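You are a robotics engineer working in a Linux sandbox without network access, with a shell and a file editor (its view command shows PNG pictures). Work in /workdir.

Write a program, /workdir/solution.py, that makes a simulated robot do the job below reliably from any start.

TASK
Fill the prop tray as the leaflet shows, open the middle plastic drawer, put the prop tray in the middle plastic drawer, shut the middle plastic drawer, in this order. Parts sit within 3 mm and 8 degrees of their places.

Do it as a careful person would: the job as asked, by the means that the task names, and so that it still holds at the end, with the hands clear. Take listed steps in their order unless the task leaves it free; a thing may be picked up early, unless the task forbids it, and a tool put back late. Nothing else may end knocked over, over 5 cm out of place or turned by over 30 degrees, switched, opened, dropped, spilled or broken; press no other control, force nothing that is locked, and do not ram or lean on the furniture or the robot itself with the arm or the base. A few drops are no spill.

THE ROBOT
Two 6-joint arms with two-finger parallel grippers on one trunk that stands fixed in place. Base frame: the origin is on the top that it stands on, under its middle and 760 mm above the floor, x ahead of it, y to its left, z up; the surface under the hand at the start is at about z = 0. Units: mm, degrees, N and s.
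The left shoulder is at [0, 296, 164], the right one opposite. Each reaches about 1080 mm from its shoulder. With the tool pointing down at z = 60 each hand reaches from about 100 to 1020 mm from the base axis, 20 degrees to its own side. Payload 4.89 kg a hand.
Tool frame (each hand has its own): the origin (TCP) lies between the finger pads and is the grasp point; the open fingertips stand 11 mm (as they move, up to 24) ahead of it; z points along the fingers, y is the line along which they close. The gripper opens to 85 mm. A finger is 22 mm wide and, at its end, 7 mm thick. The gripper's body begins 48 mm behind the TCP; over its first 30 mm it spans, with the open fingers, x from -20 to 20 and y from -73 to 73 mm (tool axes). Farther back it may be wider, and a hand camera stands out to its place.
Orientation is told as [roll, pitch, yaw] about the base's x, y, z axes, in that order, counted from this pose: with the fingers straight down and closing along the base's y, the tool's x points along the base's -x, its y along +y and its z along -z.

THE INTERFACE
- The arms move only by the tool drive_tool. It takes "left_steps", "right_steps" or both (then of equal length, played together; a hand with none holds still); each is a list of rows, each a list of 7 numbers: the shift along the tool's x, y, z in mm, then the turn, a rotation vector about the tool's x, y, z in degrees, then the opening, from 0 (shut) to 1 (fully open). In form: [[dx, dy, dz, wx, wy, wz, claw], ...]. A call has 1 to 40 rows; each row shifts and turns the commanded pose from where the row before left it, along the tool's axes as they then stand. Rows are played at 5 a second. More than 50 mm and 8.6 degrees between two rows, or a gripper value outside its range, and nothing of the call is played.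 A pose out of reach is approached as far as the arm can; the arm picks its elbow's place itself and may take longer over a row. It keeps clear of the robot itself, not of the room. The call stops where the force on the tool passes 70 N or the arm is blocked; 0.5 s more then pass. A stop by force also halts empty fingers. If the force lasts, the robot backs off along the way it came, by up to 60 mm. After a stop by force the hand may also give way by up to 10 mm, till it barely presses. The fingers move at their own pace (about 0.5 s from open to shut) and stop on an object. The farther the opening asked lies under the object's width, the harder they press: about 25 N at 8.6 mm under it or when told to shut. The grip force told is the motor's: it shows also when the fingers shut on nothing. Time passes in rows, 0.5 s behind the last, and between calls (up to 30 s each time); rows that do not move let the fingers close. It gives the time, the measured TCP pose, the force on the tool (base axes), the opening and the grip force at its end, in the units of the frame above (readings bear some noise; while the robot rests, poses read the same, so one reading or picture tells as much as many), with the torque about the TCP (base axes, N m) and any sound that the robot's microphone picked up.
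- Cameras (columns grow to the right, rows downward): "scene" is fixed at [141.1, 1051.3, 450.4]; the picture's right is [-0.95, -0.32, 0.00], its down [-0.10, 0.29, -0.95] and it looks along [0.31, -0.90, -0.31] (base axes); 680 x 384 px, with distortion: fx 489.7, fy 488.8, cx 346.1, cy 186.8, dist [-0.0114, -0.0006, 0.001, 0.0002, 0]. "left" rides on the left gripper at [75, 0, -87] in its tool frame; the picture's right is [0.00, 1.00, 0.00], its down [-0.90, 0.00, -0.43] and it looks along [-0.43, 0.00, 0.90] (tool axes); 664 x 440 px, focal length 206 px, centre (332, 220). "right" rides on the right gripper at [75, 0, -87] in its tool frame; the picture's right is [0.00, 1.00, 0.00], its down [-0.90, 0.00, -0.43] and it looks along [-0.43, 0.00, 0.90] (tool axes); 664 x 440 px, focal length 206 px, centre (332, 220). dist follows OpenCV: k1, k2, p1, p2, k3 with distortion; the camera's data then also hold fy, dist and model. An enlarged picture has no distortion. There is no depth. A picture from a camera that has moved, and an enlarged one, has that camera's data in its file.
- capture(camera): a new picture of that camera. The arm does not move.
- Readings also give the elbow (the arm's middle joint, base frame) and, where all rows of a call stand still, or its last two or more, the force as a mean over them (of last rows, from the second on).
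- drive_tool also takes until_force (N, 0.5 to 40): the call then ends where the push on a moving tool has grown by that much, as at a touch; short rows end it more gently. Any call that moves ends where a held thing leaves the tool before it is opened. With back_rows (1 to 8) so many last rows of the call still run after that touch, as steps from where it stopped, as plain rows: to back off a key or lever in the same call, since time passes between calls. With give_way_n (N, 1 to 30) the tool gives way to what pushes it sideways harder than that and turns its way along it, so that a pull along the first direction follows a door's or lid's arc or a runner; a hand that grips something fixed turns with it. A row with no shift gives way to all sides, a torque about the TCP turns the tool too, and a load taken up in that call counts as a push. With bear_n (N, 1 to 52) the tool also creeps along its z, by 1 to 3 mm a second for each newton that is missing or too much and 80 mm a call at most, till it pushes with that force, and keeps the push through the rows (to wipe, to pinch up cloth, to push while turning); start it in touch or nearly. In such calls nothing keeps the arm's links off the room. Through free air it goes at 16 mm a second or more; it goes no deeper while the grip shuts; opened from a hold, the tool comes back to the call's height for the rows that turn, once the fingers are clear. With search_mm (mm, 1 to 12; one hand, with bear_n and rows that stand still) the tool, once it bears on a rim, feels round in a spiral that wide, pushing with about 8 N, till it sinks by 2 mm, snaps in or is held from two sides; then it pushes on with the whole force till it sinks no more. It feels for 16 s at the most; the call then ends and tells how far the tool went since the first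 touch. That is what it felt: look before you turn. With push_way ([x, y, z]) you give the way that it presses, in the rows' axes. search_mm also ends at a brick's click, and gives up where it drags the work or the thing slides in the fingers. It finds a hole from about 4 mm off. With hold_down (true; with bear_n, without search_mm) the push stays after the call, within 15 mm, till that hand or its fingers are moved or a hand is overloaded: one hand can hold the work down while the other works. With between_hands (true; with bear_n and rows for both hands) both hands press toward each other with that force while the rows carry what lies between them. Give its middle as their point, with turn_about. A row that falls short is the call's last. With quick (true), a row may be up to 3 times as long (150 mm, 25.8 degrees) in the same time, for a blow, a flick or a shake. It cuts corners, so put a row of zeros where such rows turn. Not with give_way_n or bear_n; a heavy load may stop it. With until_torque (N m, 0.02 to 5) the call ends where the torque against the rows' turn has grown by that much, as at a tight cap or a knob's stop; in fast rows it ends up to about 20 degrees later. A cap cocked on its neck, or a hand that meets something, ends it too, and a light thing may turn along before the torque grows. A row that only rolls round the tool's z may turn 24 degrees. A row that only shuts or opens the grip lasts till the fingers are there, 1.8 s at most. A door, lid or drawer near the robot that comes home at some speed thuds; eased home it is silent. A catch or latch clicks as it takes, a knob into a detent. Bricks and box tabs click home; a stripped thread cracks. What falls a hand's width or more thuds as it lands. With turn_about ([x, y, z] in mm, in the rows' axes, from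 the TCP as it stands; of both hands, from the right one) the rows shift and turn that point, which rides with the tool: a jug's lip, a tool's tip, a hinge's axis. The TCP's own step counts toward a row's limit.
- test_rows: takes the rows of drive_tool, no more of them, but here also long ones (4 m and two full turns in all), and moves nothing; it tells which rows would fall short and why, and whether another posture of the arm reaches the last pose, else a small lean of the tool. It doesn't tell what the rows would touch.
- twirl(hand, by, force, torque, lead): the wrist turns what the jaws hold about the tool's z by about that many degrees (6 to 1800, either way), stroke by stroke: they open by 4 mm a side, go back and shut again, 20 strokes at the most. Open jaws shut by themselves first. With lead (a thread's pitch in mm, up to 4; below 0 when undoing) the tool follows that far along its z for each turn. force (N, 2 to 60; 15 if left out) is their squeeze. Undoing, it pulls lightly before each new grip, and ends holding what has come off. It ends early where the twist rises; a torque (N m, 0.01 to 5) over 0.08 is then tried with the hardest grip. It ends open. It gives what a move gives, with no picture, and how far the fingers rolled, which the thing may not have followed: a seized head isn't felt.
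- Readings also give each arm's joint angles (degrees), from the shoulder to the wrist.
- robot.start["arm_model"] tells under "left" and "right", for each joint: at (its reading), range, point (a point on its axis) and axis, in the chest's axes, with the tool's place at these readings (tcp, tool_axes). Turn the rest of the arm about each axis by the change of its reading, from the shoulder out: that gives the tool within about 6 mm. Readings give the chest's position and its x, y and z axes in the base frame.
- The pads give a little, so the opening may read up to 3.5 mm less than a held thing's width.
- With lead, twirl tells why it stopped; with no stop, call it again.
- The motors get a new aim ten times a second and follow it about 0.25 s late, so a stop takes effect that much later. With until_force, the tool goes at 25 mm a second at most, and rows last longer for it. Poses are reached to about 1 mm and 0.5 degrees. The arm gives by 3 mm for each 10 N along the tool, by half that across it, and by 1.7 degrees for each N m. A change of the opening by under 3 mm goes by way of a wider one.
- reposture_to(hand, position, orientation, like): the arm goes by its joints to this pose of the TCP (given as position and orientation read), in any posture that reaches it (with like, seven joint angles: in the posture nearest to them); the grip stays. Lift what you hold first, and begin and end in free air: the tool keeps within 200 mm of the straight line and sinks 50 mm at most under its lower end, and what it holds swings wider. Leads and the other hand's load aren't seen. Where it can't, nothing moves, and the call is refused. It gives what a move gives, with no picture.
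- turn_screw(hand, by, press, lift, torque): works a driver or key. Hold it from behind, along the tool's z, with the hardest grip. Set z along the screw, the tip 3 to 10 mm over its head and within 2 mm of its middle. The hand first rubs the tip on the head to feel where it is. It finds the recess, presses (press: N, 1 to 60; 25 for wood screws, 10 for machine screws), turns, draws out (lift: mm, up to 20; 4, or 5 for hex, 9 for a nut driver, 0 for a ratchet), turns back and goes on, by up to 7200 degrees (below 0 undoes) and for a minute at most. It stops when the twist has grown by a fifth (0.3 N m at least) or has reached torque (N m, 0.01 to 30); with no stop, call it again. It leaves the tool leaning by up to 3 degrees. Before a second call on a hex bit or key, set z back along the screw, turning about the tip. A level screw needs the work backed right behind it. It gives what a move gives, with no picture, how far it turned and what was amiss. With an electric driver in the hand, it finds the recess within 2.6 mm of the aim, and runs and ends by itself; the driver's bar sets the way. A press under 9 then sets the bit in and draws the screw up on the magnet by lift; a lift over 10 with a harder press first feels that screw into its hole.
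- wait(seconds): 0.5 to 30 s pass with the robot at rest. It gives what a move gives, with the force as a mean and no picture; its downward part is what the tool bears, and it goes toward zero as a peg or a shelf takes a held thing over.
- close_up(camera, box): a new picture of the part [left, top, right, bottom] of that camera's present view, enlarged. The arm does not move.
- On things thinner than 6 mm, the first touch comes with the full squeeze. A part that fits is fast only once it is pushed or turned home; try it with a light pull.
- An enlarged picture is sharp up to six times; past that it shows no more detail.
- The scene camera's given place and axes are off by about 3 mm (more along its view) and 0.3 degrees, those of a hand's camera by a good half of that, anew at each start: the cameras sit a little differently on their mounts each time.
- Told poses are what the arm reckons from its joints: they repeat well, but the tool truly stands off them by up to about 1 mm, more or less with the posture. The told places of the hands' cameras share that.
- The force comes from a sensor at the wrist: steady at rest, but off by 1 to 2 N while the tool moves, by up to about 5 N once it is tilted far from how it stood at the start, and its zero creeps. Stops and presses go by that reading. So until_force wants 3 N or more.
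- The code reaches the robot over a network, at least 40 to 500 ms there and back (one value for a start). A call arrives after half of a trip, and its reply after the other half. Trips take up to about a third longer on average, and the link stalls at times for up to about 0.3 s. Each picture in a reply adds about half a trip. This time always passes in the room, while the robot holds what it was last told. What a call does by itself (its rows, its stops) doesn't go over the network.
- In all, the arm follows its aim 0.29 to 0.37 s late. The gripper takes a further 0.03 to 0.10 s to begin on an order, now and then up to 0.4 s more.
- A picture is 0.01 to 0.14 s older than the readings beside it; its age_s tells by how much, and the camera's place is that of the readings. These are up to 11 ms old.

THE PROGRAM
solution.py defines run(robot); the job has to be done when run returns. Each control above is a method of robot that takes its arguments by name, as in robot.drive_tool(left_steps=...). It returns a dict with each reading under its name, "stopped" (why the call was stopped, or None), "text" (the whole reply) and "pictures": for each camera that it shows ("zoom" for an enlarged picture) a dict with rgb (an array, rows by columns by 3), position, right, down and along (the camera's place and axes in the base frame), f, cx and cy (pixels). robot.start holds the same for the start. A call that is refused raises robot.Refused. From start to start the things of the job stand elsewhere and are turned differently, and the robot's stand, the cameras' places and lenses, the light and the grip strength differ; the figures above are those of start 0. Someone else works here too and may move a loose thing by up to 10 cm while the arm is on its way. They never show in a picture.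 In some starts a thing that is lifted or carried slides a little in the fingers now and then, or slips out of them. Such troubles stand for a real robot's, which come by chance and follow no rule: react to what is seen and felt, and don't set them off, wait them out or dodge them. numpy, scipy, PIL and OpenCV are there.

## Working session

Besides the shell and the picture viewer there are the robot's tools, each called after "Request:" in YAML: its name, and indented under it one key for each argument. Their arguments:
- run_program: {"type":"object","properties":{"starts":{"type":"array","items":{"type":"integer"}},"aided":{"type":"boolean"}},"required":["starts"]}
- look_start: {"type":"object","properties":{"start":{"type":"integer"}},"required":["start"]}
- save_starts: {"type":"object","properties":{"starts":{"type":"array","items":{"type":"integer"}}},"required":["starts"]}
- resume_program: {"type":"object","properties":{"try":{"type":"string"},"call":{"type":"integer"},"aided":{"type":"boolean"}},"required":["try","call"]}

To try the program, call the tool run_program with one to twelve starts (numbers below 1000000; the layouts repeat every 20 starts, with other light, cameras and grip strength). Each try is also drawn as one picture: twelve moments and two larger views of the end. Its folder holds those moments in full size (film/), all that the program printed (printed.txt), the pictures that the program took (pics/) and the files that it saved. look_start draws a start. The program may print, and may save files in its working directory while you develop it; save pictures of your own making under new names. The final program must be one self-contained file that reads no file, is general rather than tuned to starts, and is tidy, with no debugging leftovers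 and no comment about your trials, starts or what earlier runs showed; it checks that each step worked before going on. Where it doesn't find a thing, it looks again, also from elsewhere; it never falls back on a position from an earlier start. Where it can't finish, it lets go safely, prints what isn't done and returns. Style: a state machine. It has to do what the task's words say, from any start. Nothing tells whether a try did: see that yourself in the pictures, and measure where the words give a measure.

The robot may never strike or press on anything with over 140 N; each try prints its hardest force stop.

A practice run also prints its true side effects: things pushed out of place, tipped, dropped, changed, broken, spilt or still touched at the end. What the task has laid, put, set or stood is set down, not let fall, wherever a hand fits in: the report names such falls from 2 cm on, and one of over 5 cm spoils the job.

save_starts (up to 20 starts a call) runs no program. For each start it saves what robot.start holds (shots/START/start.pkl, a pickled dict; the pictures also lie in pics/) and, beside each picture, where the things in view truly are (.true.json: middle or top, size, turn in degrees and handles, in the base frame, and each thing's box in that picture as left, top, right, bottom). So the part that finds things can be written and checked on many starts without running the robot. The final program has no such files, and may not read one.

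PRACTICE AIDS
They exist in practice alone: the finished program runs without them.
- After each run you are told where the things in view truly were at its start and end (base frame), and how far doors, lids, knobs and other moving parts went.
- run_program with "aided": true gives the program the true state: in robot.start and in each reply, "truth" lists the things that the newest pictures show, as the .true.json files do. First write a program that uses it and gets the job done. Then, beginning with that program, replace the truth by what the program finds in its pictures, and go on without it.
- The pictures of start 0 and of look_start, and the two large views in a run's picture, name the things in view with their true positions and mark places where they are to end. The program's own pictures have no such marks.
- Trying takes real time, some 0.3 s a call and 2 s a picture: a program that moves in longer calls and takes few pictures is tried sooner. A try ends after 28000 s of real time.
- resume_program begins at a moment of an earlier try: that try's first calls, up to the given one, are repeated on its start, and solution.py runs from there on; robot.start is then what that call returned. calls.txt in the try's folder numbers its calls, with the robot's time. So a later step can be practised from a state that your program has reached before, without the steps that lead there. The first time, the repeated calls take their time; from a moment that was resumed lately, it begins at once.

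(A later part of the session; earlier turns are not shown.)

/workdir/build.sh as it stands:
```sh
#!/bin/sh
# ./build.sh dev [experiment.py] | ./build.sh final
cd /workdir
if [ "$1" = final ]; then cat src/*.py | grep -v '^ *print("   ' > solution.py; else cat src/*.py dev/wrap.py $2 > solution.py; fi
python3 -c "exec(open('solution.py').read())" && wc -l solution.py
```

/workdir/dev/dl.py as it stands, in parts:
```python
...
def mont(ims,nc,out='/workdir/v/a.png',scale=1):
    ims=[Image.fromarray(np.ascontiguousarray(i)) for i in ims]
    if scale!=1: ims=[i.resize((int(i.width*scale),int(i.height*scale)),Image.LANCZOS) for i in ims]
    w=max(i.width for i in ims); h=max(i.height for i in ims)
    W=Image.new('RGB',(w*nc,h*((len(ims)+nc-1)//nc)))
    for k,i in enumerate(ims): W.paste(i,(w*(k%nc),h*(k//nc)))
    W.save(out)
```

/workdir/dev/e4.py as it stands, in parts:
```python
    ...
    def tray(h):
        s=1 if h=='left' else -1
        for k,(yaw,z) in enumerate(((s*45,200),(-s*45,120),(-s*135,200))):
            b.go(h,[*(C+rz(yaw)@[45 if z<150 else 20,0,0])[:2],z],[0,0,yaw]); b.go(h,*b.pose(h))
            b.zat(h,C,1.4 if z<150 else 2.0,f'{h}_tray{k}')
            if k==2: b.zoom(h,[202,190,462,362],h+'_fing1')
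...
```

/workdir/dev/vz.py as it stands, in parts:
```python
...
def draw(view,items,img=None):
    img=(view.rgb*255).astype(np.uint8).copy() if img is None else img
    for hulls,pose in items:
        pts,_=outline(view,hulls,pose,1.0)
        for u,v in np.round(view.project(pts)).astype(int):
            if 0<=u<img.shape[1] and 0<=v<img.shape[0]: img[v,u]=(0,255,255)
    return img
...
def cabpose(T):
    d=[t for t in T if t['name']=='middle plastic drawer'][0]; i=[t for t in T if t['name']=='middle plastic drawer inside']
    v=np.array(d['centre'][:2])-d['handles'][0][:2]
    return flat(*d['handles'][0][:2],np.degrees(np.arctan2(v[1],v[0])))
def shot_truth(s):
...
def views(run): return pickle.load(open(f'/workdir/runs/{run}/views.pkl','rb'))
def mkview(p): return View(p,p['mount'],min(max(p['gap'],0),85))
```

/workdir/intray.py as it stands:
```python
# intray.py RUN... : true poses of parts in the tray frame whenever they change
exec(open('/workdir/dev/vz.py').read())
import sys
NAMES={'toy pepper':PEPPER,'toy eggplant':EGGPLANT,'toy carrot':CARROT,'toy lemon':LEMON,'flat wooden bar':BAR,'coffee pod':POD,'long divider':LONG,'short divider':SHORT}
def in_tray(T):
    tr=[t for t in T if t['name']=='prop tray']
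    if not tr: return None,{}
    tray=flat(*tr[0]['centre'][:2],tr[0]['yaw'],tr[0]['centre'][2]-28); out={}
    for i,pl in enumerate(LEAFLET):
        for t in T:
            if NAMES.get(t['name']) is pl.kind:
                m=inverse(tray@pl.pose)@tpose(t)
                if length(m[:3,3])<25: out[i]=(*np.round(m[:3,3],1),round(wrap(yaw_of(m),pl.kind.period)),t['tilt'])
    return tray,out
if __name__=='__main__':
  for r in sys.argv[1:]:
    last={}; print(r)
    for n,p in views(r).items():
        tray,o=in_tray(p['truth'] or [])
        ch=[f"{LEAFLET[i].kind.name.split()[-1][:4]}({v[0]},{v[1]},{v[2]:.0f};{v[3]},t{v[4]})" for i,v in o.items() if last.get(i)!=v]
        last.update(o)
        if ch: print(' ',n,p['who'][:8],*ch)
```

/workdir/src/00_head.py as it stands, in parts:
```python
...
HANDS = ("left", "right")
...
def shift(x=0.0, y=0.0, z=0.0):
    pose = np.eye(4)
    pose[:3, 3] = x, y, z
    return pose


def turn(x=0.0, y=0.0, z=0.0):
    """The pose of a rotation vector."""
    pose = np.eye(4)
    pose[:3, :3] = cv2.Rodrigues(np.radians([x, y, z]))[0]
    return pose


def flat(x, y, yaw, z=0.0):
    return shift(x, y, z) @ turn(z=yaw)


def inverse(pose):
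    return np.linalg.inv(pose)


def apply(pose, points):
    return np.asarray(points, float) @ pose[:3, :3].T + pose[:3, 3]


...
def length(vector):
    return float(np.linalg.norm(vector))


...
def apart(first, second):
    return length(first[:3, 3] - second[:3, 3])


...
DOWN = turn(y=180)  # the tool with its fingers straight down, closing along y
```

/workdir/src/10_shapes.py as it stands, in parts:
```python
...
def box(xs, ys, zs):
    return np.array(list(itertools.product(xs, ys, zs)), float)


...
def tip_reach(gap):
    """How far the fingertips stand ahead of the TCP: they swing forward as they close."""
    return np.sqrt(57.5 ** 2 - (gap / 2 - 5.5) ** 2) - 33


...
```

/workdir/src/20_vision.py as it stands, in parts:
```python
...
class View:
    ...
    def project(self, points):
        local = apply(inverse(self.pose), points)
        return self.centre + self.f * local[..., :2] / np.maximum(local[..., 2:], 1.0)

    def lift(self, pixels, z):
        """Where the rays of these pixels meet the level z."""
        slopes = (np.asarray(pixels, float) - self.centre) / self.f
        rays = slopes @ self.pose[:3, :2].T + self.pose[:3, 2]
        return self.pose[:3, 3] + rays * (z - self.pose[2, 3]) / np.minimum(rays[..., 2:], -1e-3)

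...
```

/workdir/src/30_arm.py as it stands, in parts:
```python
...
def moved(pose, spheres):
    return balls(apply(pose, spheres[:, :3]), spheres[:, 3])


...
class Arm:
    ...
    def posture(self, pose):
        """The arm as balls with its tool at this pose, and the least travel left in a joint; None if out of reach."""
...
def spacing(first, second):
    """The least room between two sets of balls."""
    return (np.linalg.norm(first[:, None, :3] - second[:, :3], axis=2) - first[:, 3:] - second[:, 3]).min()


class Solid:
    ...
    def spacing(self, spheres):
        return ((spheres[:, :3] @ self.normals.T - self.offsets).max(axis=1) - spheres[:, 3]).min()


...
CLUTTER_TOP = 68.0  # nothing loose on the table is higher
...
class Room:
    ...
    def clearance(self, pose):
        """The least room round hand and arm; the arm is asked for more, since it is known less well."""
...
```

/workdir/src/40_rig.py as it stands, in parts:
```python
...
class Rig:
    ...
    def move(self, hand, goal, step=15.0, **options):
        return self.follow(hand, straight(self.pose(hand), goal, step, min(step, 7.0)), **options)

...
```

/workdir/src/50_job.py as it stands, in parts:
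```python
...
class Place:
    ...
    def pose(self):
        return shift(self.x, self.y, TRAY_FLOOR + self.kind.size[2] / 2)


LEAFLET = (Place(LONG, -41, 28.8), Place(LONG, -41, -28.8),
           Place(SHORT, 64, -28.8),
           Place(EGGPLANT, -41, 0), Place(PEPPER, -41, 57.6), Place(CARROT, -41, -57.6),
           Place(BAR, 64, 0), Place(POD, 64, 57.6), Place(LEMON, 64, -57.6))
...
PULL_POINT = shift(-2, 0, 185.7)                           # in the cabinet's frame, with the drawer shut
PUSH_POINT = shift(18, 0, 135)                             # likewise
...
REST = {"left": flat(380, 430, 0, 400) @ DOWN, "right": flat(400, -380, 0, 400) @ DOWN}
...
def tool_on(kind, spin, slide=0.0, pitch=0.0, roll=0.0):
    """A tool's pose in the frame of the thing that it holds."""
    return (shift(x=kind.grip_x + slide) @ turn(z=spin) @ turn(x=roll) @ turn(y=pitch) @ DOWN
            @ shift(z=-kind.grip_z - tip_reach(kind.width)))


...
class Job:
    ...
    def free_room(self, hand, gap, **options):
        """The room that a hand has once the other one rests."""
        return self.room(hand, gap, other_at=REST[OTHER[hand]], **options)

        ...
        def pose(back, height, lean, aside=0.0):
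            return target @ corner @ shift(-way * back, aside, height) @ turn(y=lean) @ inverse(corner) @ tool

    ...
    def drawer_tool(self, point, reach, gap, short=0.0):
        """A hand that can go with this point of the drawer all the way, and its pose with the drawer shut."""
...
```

View /workdir/v/a.png

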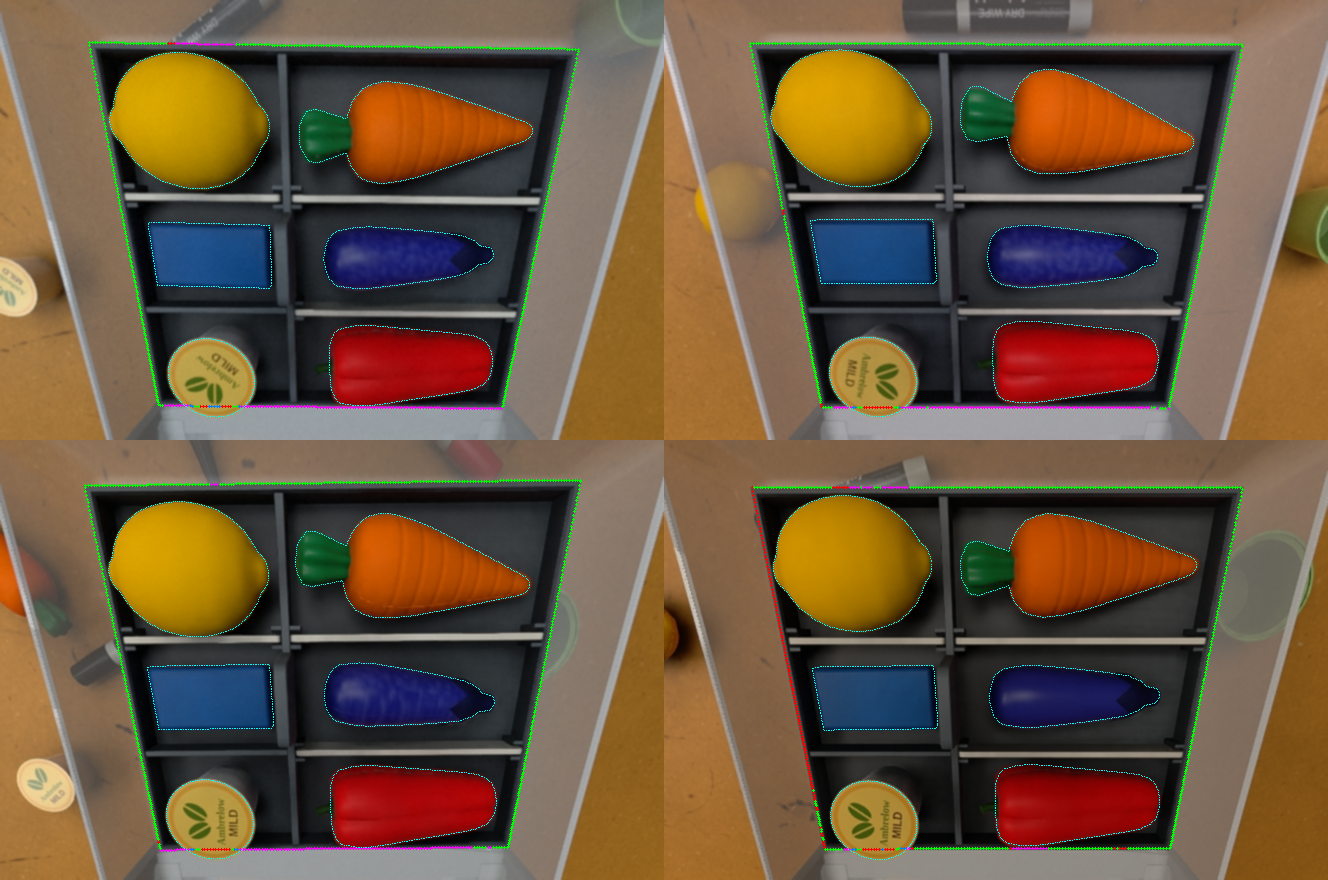

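View /workdir/v/a.png

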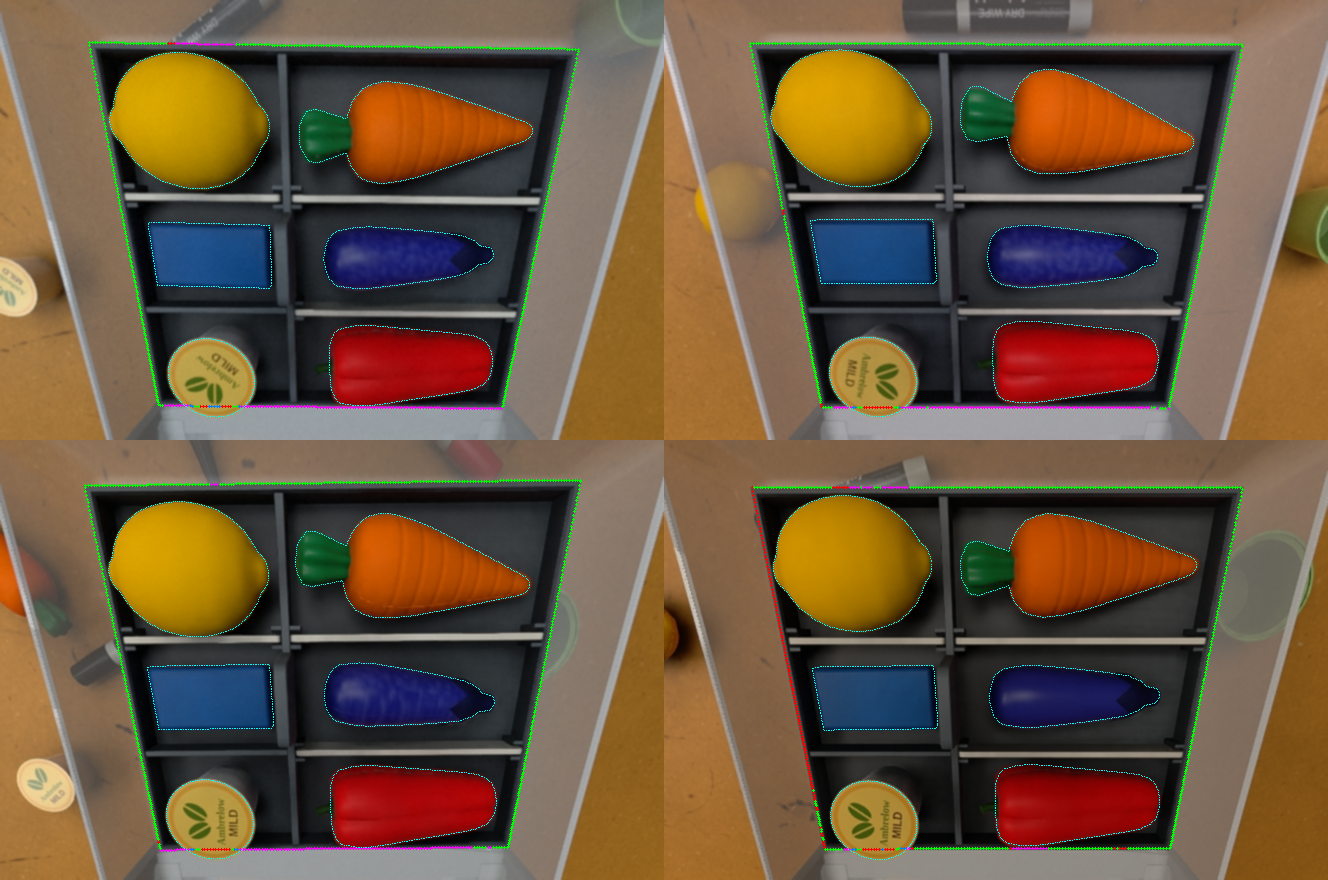

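```bash
cd /workdir && sed -i 's/^        print(r\[4:\]/        if E: print(r[4:]/; s/,.f.,round(P\[min.*$/)/' dev/t30.py && python3 dev/t30.py 015_start{20,21,22,24,28,29} 012_start{3,5,6,7} 008_start{1,10} && echo ok
```

```text
start20 l 1 fit [ 0.68 -0.88 -0.34] 0.39 need [ 4.62  1.22 -2.59] rest [ 3.94  2.09 -2.25  0.66  0.96]
start20 r 1 fit [-1.55 -0.87 -1.78] 0.73 need [-2.39 -0.75 -2.1 ] rest [-0.85  0.13 -0.32  0.23  1.  ]
start21 l 2 fit [ 1.2  0.2 -2.2] 0.45 need [ 1.23  0.34 -2.74] rest [ 0.03  0.13 -0.55  0.53  0.94]
start21 r 1 fit [ 0.84 -0.48  0.43] 0.8 need [ 1.34 -0.47  0.01] rest [ 0.51  0.06 -0.41  0.23  1.  ]
start22 r 1 fit [-0.51  0.54 -0.29] 0.49 need [-1.    1.56 -1.28] rest [-0.5   1.01 -0.98  0.37  1.  ]
start24 l 1 fit [-0.66 -0.32  1.02] 0.71 need [-0.38  0.47  1.1 ] rest [ 0.29  0.8   0.08 -0.05  0.96]
start24 r 1 fit [-2.05 -0.83 -0.28] 0.77 need [-2.01  0.04 -0.73] rest [ 0.04  0.84 -0.45 -0.04  1.  ]
start28 l 1 fit [ 0.41  0.15 -0.52] 0.52 need [ 0.67  0.73 -0.75] rest [ 0.26  0.57 -0.23  0.21  0.97]
start28 r 1 fit [-0.5  -0.43  0.27] 0.69 need [0.28 0.35 0.39] rest [ 0.77  0.8   0.12 -0.01  1.  ]
start29 l 1 fit [-0.67  0.46 -1.07] 0.75 need [-0.43 -0.12 -1.03] rest [ 0.25 -0.58  0.04  0.01  0.99]
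start29 r 1 fit [ 0.58  0.08 -2.07] 0.85 need [ 0.77  1.53 -1.51] rest [0.2  1.43 0.56 0.04 1.  ]
start3 l 1 fit [ 1.75 -1.18 -0.16] 0.5 need [ 2.6  -0.88 -0.86] rest [ 0.85  0.3  -0.69  0.17  0.97]
start3 r 1 fit [ 1.69  0.22 -2.85] 0.69 need [ 1.63  0.67 -2.99] rest [-0.06  0.4  -0.14 -0.16  1.  ]
start5 l 1 fit [-0.88  0.72  1.87] 0.66 need [0.38 1.17 1.67] rest [ 1.26  0.47 -0.21  0.52  0.98]
start5 r 1 fit [ 1.91  0.16 -3.  ] 0.57 need [ 2.81  0.81 -3.16] rest [ 0.9   0.67 -0.16 -0.09  1.  ]
start6 l 1 fit [-0.5   0.62 -2.18] 0.56 need [-0.54 -0.25 -2.05] rest [-0.04 -0.87  0.14  0.42  0.97]
start6 r 1 fit [-2.36 -0.97  1.54] 0.8 need [-3.24 -0.99  1.19] rest [-0.88 -0.07 -0.36  0.18  1.  ]
start7 l 1 fit [ 0.53 -0.1   1.22] 0.52 need [ 0.32 -0.79  2.1 ] rest [-0.2  -0.68  0.88 -0.27  0.94]
start7 r 1 fit [-1.24 -1.43  2.66] 0.8 need [-0.71 -2.47  2.5 ] rest [ 0.53 -1.02 -0.16 -0.29  1.  ]
ok
```

View /workdir/v/a.png

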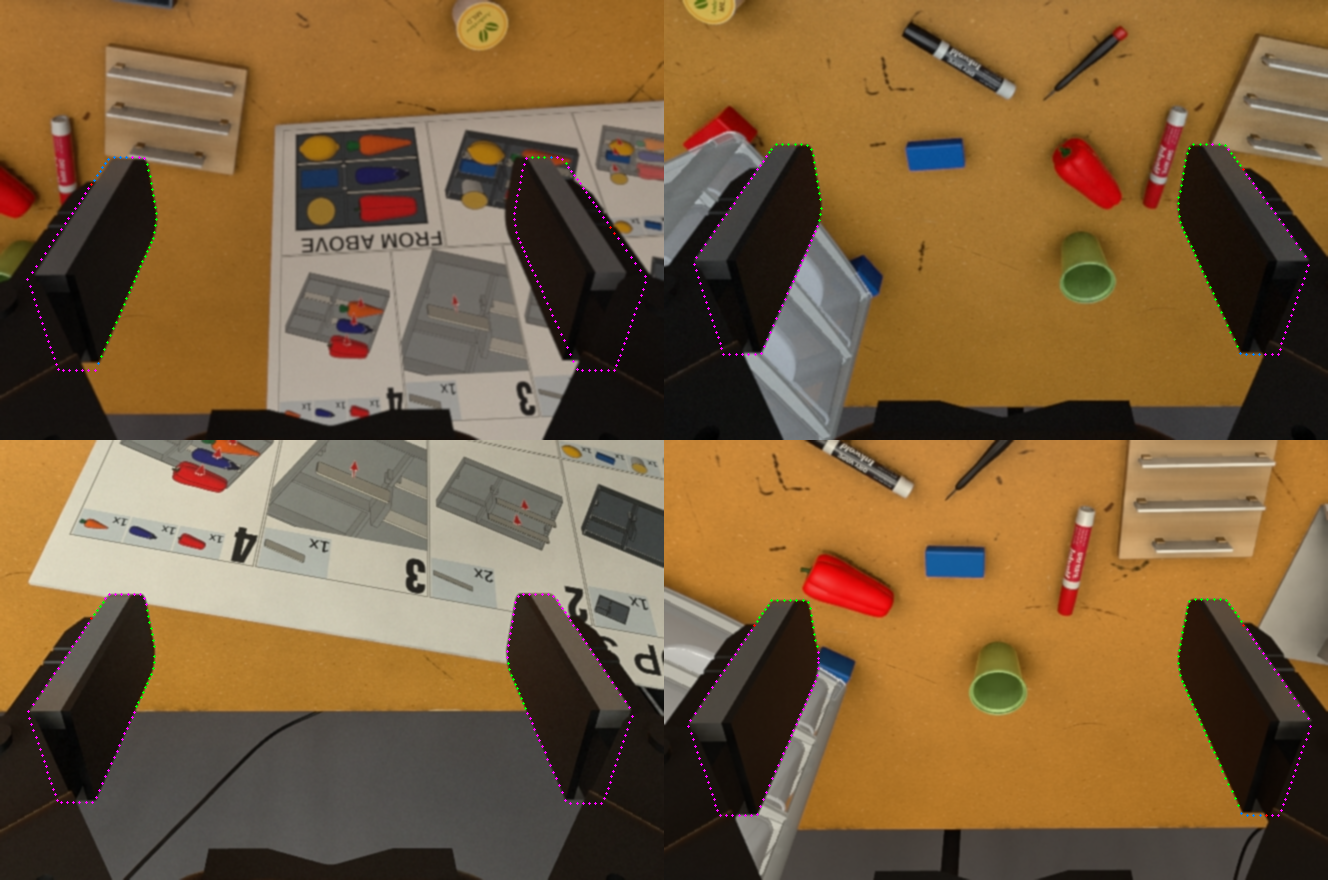

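```bash
cd /workdir && cat > dev/e12.py <<'EOF'
def experiment(job):
    rig=job.rig; R=rig.robot; h='right'
    rig.move(h,flat(450,-296,0,200)@DOWN)
    def go(rows,**kw):
        rig.reading=R.drive_tool(right_steps=[[*r,1.0] for r in rows],**kw); return np.r_[rig.reading['right_position'],rig.reading['right_orientation']]
    for name,ax,st in (('y',1,.25),('x',0,.25),('z',2,.25),('roll',3,.12),('yaw',5,.12)):
        p0=go([[0]*6]); out=[]
        for s in [1]*7+[-1]*9:
            r=[0]*6; r[ax]=s*st; out.append((go([r])-p0)[ax])
        print(name,*[f'{v:.1f}' for v in out])
    for dz,n in ((1.2,8),(5,4)):
        p0=go([[0]*6]); out=[]
        for s in [0]*3+[1]*5+[0]*2+[-1]*6:
            out.append(go([[0,s*.25/n,dz*(1 if dz<2 else -.7),0,0,0]]*n,until_force=5)-p0)
        out=np.array(out); out[:,2]+=np.arange(1,17)*n*dz*(1 if dz<2 else -.7)
        for k in range(6): print('dz',dz,'xyzrpw'[k],*[f'{v:.1f}' for v in out[:,k]])
EOF
./build.sh dev dev/e12.py
```

```text
1542 solution.py
```

Request:
run_program:
  starts: [4]
  aided: true

```text
start 4: the program ran to its end; ended at 142 s after 120 calls; force stops 0; side effects: none; picture: runs/016_start4/film.png
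truly, at the start (base frame, mm): prop tray middle [251.0, -42.0, 28.0], turned 49.0 degrees; long divider middle [490.0, 76.0, 22.0], turned -89.0 degrees; long divider middle [535.0, 77.0, 22.0], turned -89.0 degrees; short divider middle [580.0, 77.0, 22.0], turned -89.0 degrees; toy carrot middle [342.0, -403.0, 20.0], turned 13.0 degrees; toy eggplant middle [354.0, -282.0, 16.0], turned -104.0 degrees; toy pepper middle [681.0, -215.0, 22.0], turned -8.0 degrees; toy lemon middle [464.0, -501.0, 25.0], turned 91.0 degrees; flat wooden bar middle [709.0, -39.0, 8.0], turned 177.0 degrees; coffee pod middle [520.0, -402.0, 22.0], turned 60.0 degrees; toy carrot middle [265.0, 459.0, 20.0], turned -73.0 degrees; toy eggplant middle [402.0, 378.0, 16.0], turned 54.0 degrees; toy lemon middle [390.0, 194.0, 25.0], turned -87.0 degrees; coffee pod middle [533.0, 248.0, 22.0], turned -126.0 degrees; middle plastic drawer middle [804.0, -499.0, 136.0], slid to 0.0 (shut 0.0, open 210.0); middle plastic drawer inside top [765.0, -472.0, 122.0], turned -124.0 degrees
truly, at the end (base frame, mm): prop tray middle [251.0, -42.0, 28.0], turned 49.0 degrees; long divider middle [490.0, 76.0, 22.0], turned -89.0 degrees; long divider middle [535.0, 77.0, 22.0], turned -89.0 degrees; short divider middle [580.0, 77.0, 22.0], turned -89.0 degrees; toy carrot middle [342.0, -403.0, 20.0], turned 13.0 degrees; toy eggplant middle [354.0, -282.0, 16.0], turned -104.0 degrees; toy pepper middle [681.0, -215.0, 22.0], turned -8.0 degrees; toy lemon middle [464.0, -501.0, 25.0], turned 91.0 degrees; flat wooden bar middle [709.0, -39.0, 8.0], turned 177.0 degrees; coffee pod middle [520.0, -402.0, 22.0], turned 60.0 degrees; toy carrot middle [265.0, 459.0, 20.0], turned -73.0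 degrees; toy eggplant middle [402.0, 378.0, 16.0], turned 54.0 degrees; toy lemon middle [390.0, 194.0, 25.0], turned -87.0 degrees; coffee pod middle [533.0, 248.0, 22.0], turned -126.0 degrees; middle plastic drawer middle [804.0, -499.0, 136.0], slid to 0.0 (shut 0.0, open 210.0); middle plastic drawer inside top [765.0, -472.0, 122.0], turned -124.0 degrees
truly, parts that move: middle plastic drawer slides from 0 (shut) to 210 (open) mm: 0 at the start, 0 to 0 on the way, 0 at the end
y 0.0 0.0 0.0 0.6 0.6 1.4 1.4 1.4 1.4 0.6 0.6 0.2 0.2 0.2 0.2 -0.8
x 0.0 0.0 -1.3 -1.3 -1.3 -1.3 -1.3 -1.3 -1.3 -1.3 -1.3 -1.3 0.2 0.1 0.1 0.1
z 0.0 0.0 0.0 0.0 -1.3 -1.2 -1.2 -1.2 -1.2 -1.2 -0.2 -0.3 -0.3 -0.2 -0.2 0.9
roll 0.0 0.0 0.0 -0.7 -0.7 -0.7 -0.7 -0.7 -0.7 -0.7 -0.7 0.0 0.0 0.0 0.0 0.0
yaw 0.0 0.0 -0.5 -0.5 -0.5 -0.5 -0.5 -0.5 -0.5 -0.5 -0.5 -0.5 0.0 0.0 0.0 0.0
dz 1.2 x 0.1 -0.2 0.2 -0.1 0.2 0.2 0.4 0.4 0.5 0.7 0.5 -0.1 0.1 0.3 0.3 0.4
dz 1.2 y -0.1 0.1 0.3 0.3 0.2 0.3 0.3 0.5 0.4 0.4 0.4 0.3 0.4 0.4 0.5 0.5
dz 1.2 z 0.1 -0.4 -0.4 0.1 -0.1 -0.4 -0.3 -0.3 -0.4 -0.6 0.6 -0.4 0.4 0.0 0.0 0.1
dz 1.2 r 0.0 0.0 0.0 0.0 0.0 0.0 0.0 0.0 0.0 0.0 0.0 0.0 0.0 0.0 0.0 0.0
dz 1.2 p 0.0 0.0 0.0 0.0 0.0 0.0 0.0 0.0 0.0 0.0 0.0 0.0 0.0 0.0 0.0 0.0
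dz 1.2 w 0.0 0.0 0.0 0.0 0.0 0.0 0.0 0.0 0.0 0.0 0.0 0.0 0.0 0.0 0.0 0.0
dz 5 x -0.6 -0.2 -0.8 -0.1 -0.2 0.3 -0.3 0.0 0.1 -0.1 -0.3 -0.1 -0.1 -0.3 -0.2 -0.4
dz 5 y 0.1 0.3 0.1 0.5 0.2 1.0 1.6 1.4 1.5 1.4 1.5 0.8 1.0 0.0 -0.4 -0.4
dz 5 z -0.8 -0.4 -0.2 -0.5 -0.1 -0.8 -0.2 -0.6 -0.1 -0.2 -0.1 -0.5 -0.9 -0.4 -0.0 -0.6
dz 5 r 0.0 0.0 0.0 0.0 0.0 0.0 0.0 0.0 0.0 0.0 0.0 0.0 0.0 0.0 0.0 0.0
dz 5 p 0.0 -0.1 0.0 0.0 0.0 -0.1 0.0 -0.1 0.0 -0.1 -0.1 0.0 0.0 0.0 -0.1 0.0
dz 5 w 0.0 0.0 0.0 0.0 0.0 0.0 0.0 0.0 0.0 0.0 0.0 0.0 0.0 0.0 0.0 0.0
```

```bash
cd /workdir
cat > dev/fake.py <<'EOF'
exec(open('/workdir/dev/opt.py').read())
class Fake:
    Refused=RuntimeError
    def __init__(s,n): s.start=pickle.load(open(f'/workdir/shots/{n%20}/start.pkl','rb'))
_LEAF={}
def leaflet_of(n):
    import os
    if not _LEAF and os.path.exists('/workdir/dev/leaf.pkl'): _LEAF.update(pickle.load(open('/workdir/dev/leaf.pkl','rb')))
    if n not in _LEAF:
        for f in sorted(_g.glob('/workdir/runs/*/views.pkl'))[::-1]:
            if int(f.split('start')[1].split('/')[0])%20==n:
                L=[p['leaflet'] for p in pickle.load(open(f,'rb')).values() if p.get('leaflet') is not None and p['leaflet'][0,3]<1500]
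                if L: _LEAF[n]=L[0]; pickle.dump(_LEAF,open('/workdir/dev/leaf.pkl','wb')); break
    return _LEAF.get(n,flat(2000,0,0))
def fakejob(n):
    j=Job(Fake(n)); T=shot_truth(n); j.cabinet=cabpose(T); j.leaflet=leaflet_of(n); j.tray=in_tray(T)[0]
    j.rig.pose=lambda hand:REST[hand]
    return j,T
EOF
cat > dev/t31.py <<'EOF'
exec(open('/workdir/dev/fake.py').read())
def parts(room,pose):
    po=room.arm.posture(pose)
    if po is None: return 'unreach'
    (arm,travel),hand=po,moved(pose,room.hand); body=np.vstack([hand,arm+(0,0,0,5)])
    return np.round([3*travel,spacing(body,room.other_arm)-20,spacing(hand,arm[6:]),spacing(arm[:6],arm[14:]),(arm[:6,2]-arm[:6,3]).min()-CLUTTER_TOP,*(s.spacing(body) for s in room.solids)]).astype(int)
j,T=fakejob(1)
for hand in HANDS:
    room=j.free_room(hand,38,without=('handle','drawer')); best=[]
    for slope,skew,twist in itertools.product((20,30,40,50),range(-60,61,10),(90,-90)):
        tool=PULL_POINT@turn(y=slope)@turn(z=skew)@turn(y=-90)@DOWN@turn(z=twist)@shift(z=-17)
        P=[j.cabinet@shift(-out)@tool@shift(z=-back) for out,back in ((0,0),(0,40),(70,0),(140,0),(205,0),(205,40))]
        c=[room.clearance(p) for p in P]; best.append((round(min(c),1),slope,skew,twist,int(np.argmin(c)),str(parts(room,P[np.argmin(c)]))))
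    for b in sorted(best)[::-1][:3]: print(hand,*b)
j,T=fakejob(2)
for pl in LEAFLET:
    for hand in HANDS:
        room=j.free_room(hand,pl.kind.width+20)
        print(pl.kind.name,hand,*[parts(room,j.tray@pl.pose@tool_on(pl.kind,s))[:7] for s in (0,180)],end=' | ')
    print()
for n in range(20):
    j,T=fakejob(n); out=[]
    for a in ((PULL_POINT,17,38),(PUSH_POINT,tip_reach(0),0,15)):
        try: h,t=j.drawer_tool(*a); out+=[h,np.round(np.degrees([np.arctan2(-t[2,2],t[0,2]),np.arcsin(t[1,2])]))]
        except Trouble: out+=['none']
    print(n,*out,end='; ')
EOF
python3 dev/t31.py
```

```text
left 3.1 20 -10 90 0 [ 70  37  73 262  42 278  57 169   3  52  19]
left 3.1 20 -10 -90 0 [ 70  37  73 262  42 241  57 169   3  52  19]
left 2.1 20 -20 90 0 [ 81  58  78 256  37 300  74 138   2  52  18]
right 2.8 20 0 90 5 [  3 316  25  16  72  97 141 327 247 255 226]
right 0.8 30 0 90 0 [ 68 390  69 141  95  89 158 403   1  56  10]
right 0.8 30 0 -90 0 [ 68 390  65 141  95  89 158 403   1  56  10]
long divider left [ 68 214  76 130 158 603  40] [ 68 177  76 130 158 560  40] | long divider right [106  48  76 212 158  97  40] [123  89  76 212 158  97  40] | 
long divider left [ 64 189  76 123 158 593 -16] [ 54 149  76 123 158 550 -16] | long divider right [ 90  43  76 197 158  97 -16] [112  85  76 197 158  97 -16] | 
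short divider left [112  94  76 196 158 490   5] [ 37  59  76 196 158 446   5] | short divider right [ 68 147  76 131 158  97   5] [ 68 189  76 131 158  97   5] | 
eggplant left [ 73 186  76 139 165 582  12] [ 63 148  76 139 165 539  12] | eggplant right [102  58  76 195 165  97  12] [111 101  76 195 165  97  12] | 
pepper left [ 75 224  76 142 169 602  66] [ 75 189  76 142 169 559  66] | pepper right [115  62  76 217 169  97  66] [129 103  76 217 169  97  66] | 
carrot left [ 72 164  76 138 168 572 -37] [ 38 123  76 138 168 529 -37] | carrot right [ 85  62  76 181 168  97 -37] [102 104  76 181 168  97 -37] | 
wooden bar left [113 111  76 198 162 495  27] [ 47  78  76 198 162 451  27] | wooden bar right [ 75 147  76 141 162  97  27] [ 75 189  76 141 162  97  27] | 
coffee pod left [120 150  76 207 172 505  83] [ 66 121  76 207 172 461  83] | coffee pod right [ 91 155  76 165 172  97  83] [ 91 198  76 165 172  97  83] | 
lemon left [113  80  76 198 169 485  -3] [ 27  42  76 198 169 441  -3] | lemon right [ 65 149  76 125 169  97  -3] [ 65 192  76 125 169  97  -3] | 
0 left [20.  0.] left [30.  0.]; 1 none right [30.  0.]; 2 left [20.  0.] left [30.  0.]; 3 left [20.  0.] left [30.  0.]; 4 left [20.  0.] left [30.  0.]; 5 left [20.  0.] left [30.  0.]; 6 left [20.  0.] left [30.  0.]; 7 none left [30.  0.]; 8 left [20.  0.] left [30.  0.]; 9 left [20.  0.] left [30.  0.]; 10 left [20.  0.] left [30.  0.]; 11 left [20.  0.] left [30.  0.]; 12 left [20.  0.] left [30.  0.]; 13 left [20.  0.] left [30.  0.]; 14 left [20.  0.] left [30.  0.]; 15 left [20.  0.] left [30.  0.]; 16 left [20.  0.] left [30.  0.]; 17 left [20.  0.] left [30.  0.]; 18 left [20.  0.] left [30.  0.]; 19 left [20.  0.] left [30.  0.]; 
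```

```bash
cd /workdir && cat > dev/t32.py <<'EOF'
exec(open('/workdir/dev/fake.py').read())
print([tuple(np.round(in_tray(shot_truth(n))[0][:2,3]).astype(int).tolist()) for n in range(20)])
C=[]
for r in ('015_start22','015_start21','015_start24','015_start20','012_start6'):
    for n,p in views(r).items():
        if p['f']>210: continue
        v=mkview(p); px=v.project(np.array([40,0,80.])); loc=apply(inverse(v.pose),(40,0,80))
        if loc[2]>30 and 30<px[0]<630 and 30<px[1]<400: C.append((length(loc),r,n,v))
C.sort(key=lambda c:c[0]); ims=[]; used=[]
for d,r,n,v in C:
    if all(apart(v.pose,u)>60 for u in used) and len(ims)<3:
        used.append(v.pose); print(r,n,v.pose[:3,3]); ims.append(draw(v,[((box((0,100),(-45,45),(0,150)),),np.eye(4))]))
ims.append(np.array(Image.open('/workdir/shots/2/pics/000_scene.png').convert('RGB').crop((380,100,680,320)).resize((600,440),Image.LANCZOS)))
mont(ims,2)
EOF
python3 dev/t32.py; ls runs/015_start22/film
```

```text
[(292, 22), (268, -95), (187, 19), (290, -40), (251, -42), (277, -7), (251, 74), (313, 56), (300, 5), (288, -20), (302, -11), (279, -20), (203, -91), (292, 12), (252, -18), (290, 10), (273, 33), (289, -6), (291, 43), (313, -57)]
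015_start21 300 [ 366.04 -183.13  486.97]
015_start21 291 [365.99 184.18 490.  ]
00_0s.png
01_24s.png
02_57s.png
03_84s.png
04_107s.png
05_137s.png
06_183s.png
07_227s.png
08_284s.png
09_354s.png
10_462s.png
11_549s.png
```

View /workdir/v/a.png

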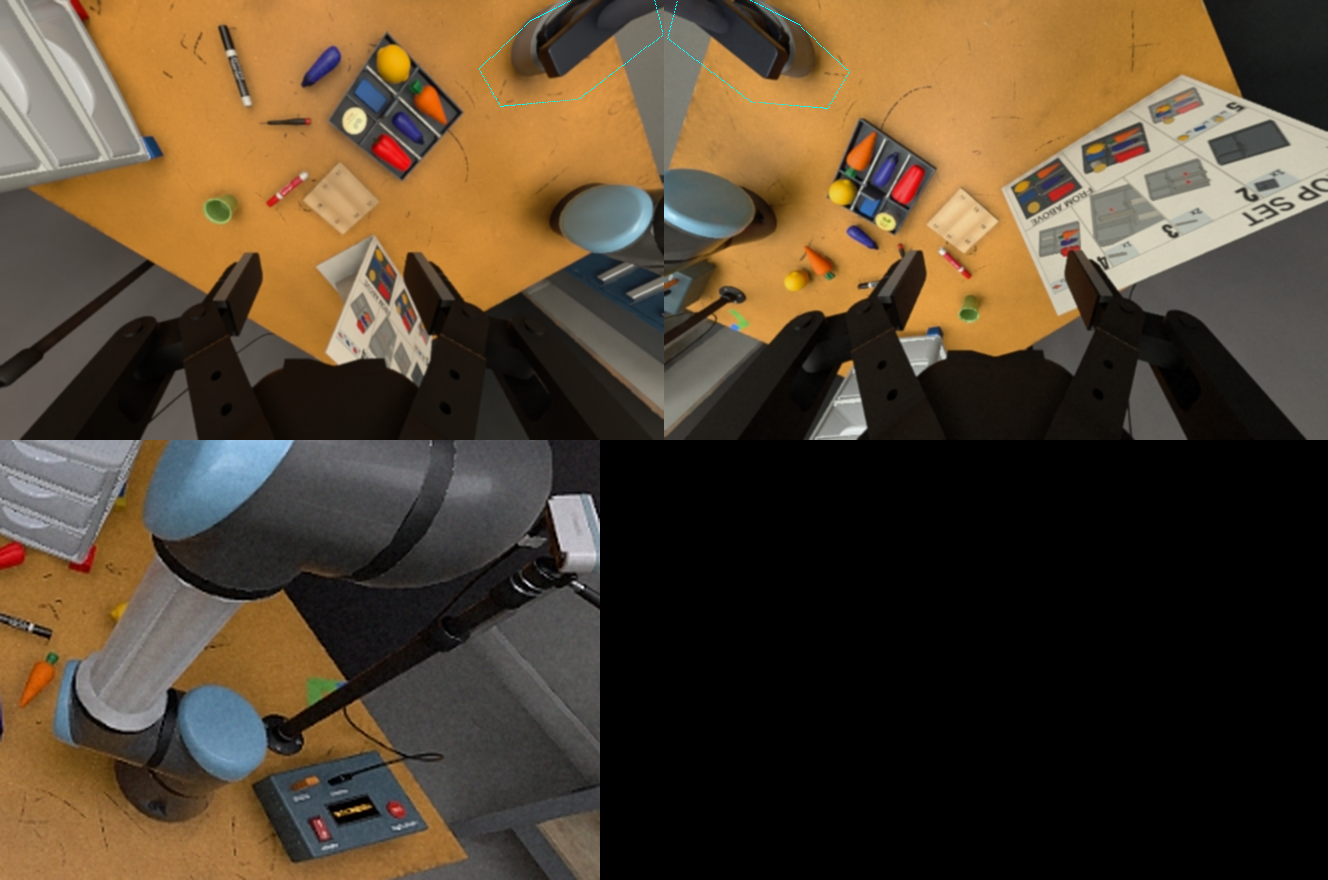

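```bash
cd /workdir && python3 -c "
from PIL import Image
a=Image.open('runs/015_start22/film/03_84s.png').convert('RGB'); b=Image.open('shots/0/pics/000_scene.png').convert('RGB'); c=Image.open('shots/2/pics/000_right.png').convert('RGB'); print(a.size)
a=a.resize((a.width*440//a.height,440))
W=Image.new('RGB',(a.width+680+664,440)); W.paste(a,(0,0)); W.paste(b,(a.width,0)); W.paste(c,(a.width+680,0)); W.save('v/a.png')"; cat shots/2/pics/000_scene.json | head -c 400; echo; cat shots/2/pics/000_right.json | head -c 200
```

```text
(640, 400)
{"position": [-92.0, -14.1, 850.5], "right": [-0.203, -0.9792, 0.0], "down": [-0.8259, 0.1712, -0.5372], "along": [0.5261, -0.109, -0.8434], "f": 258.2, "cx": 346.1, "cy": 186.8, "fy": 257.8, "dist": [-0.0114, -0.0006, 0.001, 0.0002, 0], "model": "radial", "age_s": 0.021}
{"position": [485.5, -559.5, 429.7], "right": [-0.0012, 1.0, -0.001], "down": [0.9017, 0.0015, 0.4324], "along": [0.4324, -0.0004, -0.9017], "f": 206.0, "cx": 332.0, "cy": 220.0, "age_s": 0.029}
```

View /workdir/v/a.png

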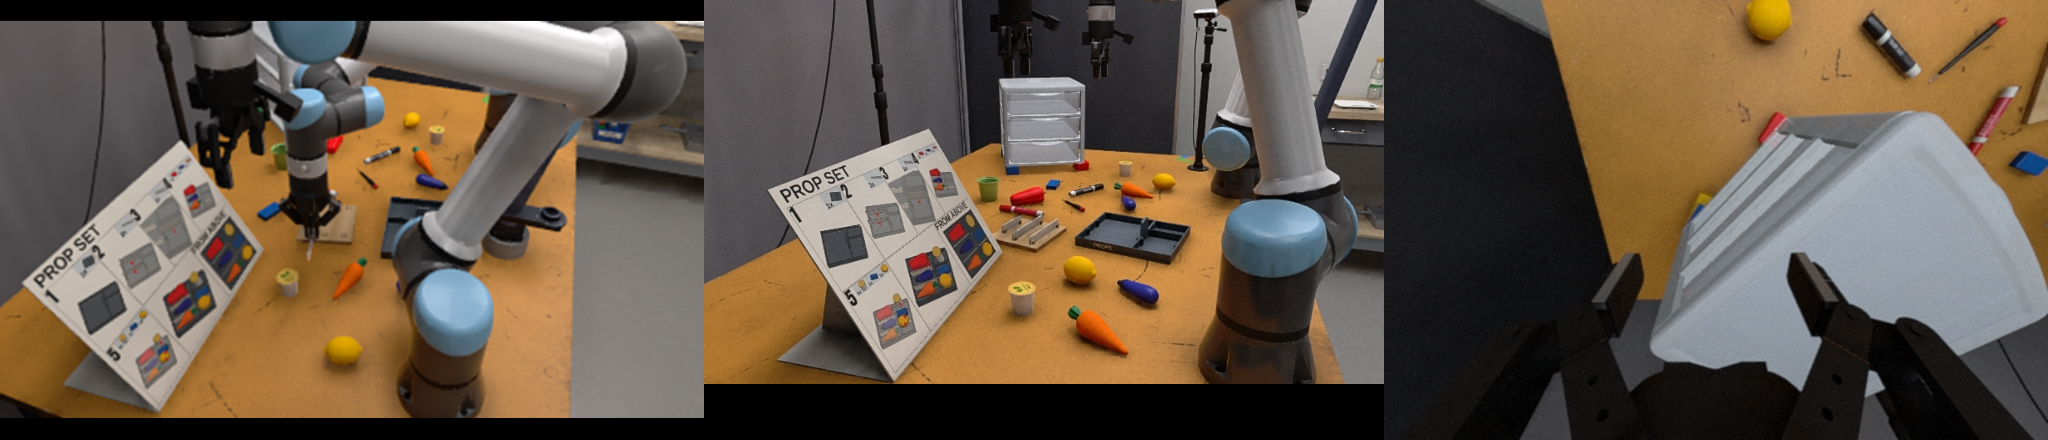

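```bash
cd /workdir && cat > dev/t33.py <<'EOF'
exec(open('/workdir/dev/fake.py').read())
P=views('015_start21'); a,b=mkview(P[300]),mkview(P[291])
for pa,pb in (((552,78),(126,50)),((540,50),(114,78))):
    z=min(range(0,300),key=lambda z:length(a.lift(pa,z)-b.lift(pb,z))); print(a.lift(pa,z),b.lift(pb,z))
print(a.lift((513,55),0),a.lift((522,74),0),b.lift((153,55),0))
H=(box((-20,55),(-36,36),(0,40)),box((-20,40),(-26,26),(40,80)))
ims=[cv2.resize(draw(v,[(H,np.eye(4))])[:130,x:x+200],None,fx=4,fy=4) for v,x in ((a,464),(b,0))]
mont(ims,2)
EOF
python3 dev/t33.py
```

```text
[67.1  28.35 83.  ] [66.6  28.46 83.  ]
[ 66.2  -22.53  83.  ] [ 67.73 -22.47  83.  ]
[ 43.65 -18.26   0.  ] [44.48 23.32  0.  ] [44.84 25.5   0.  ]
```

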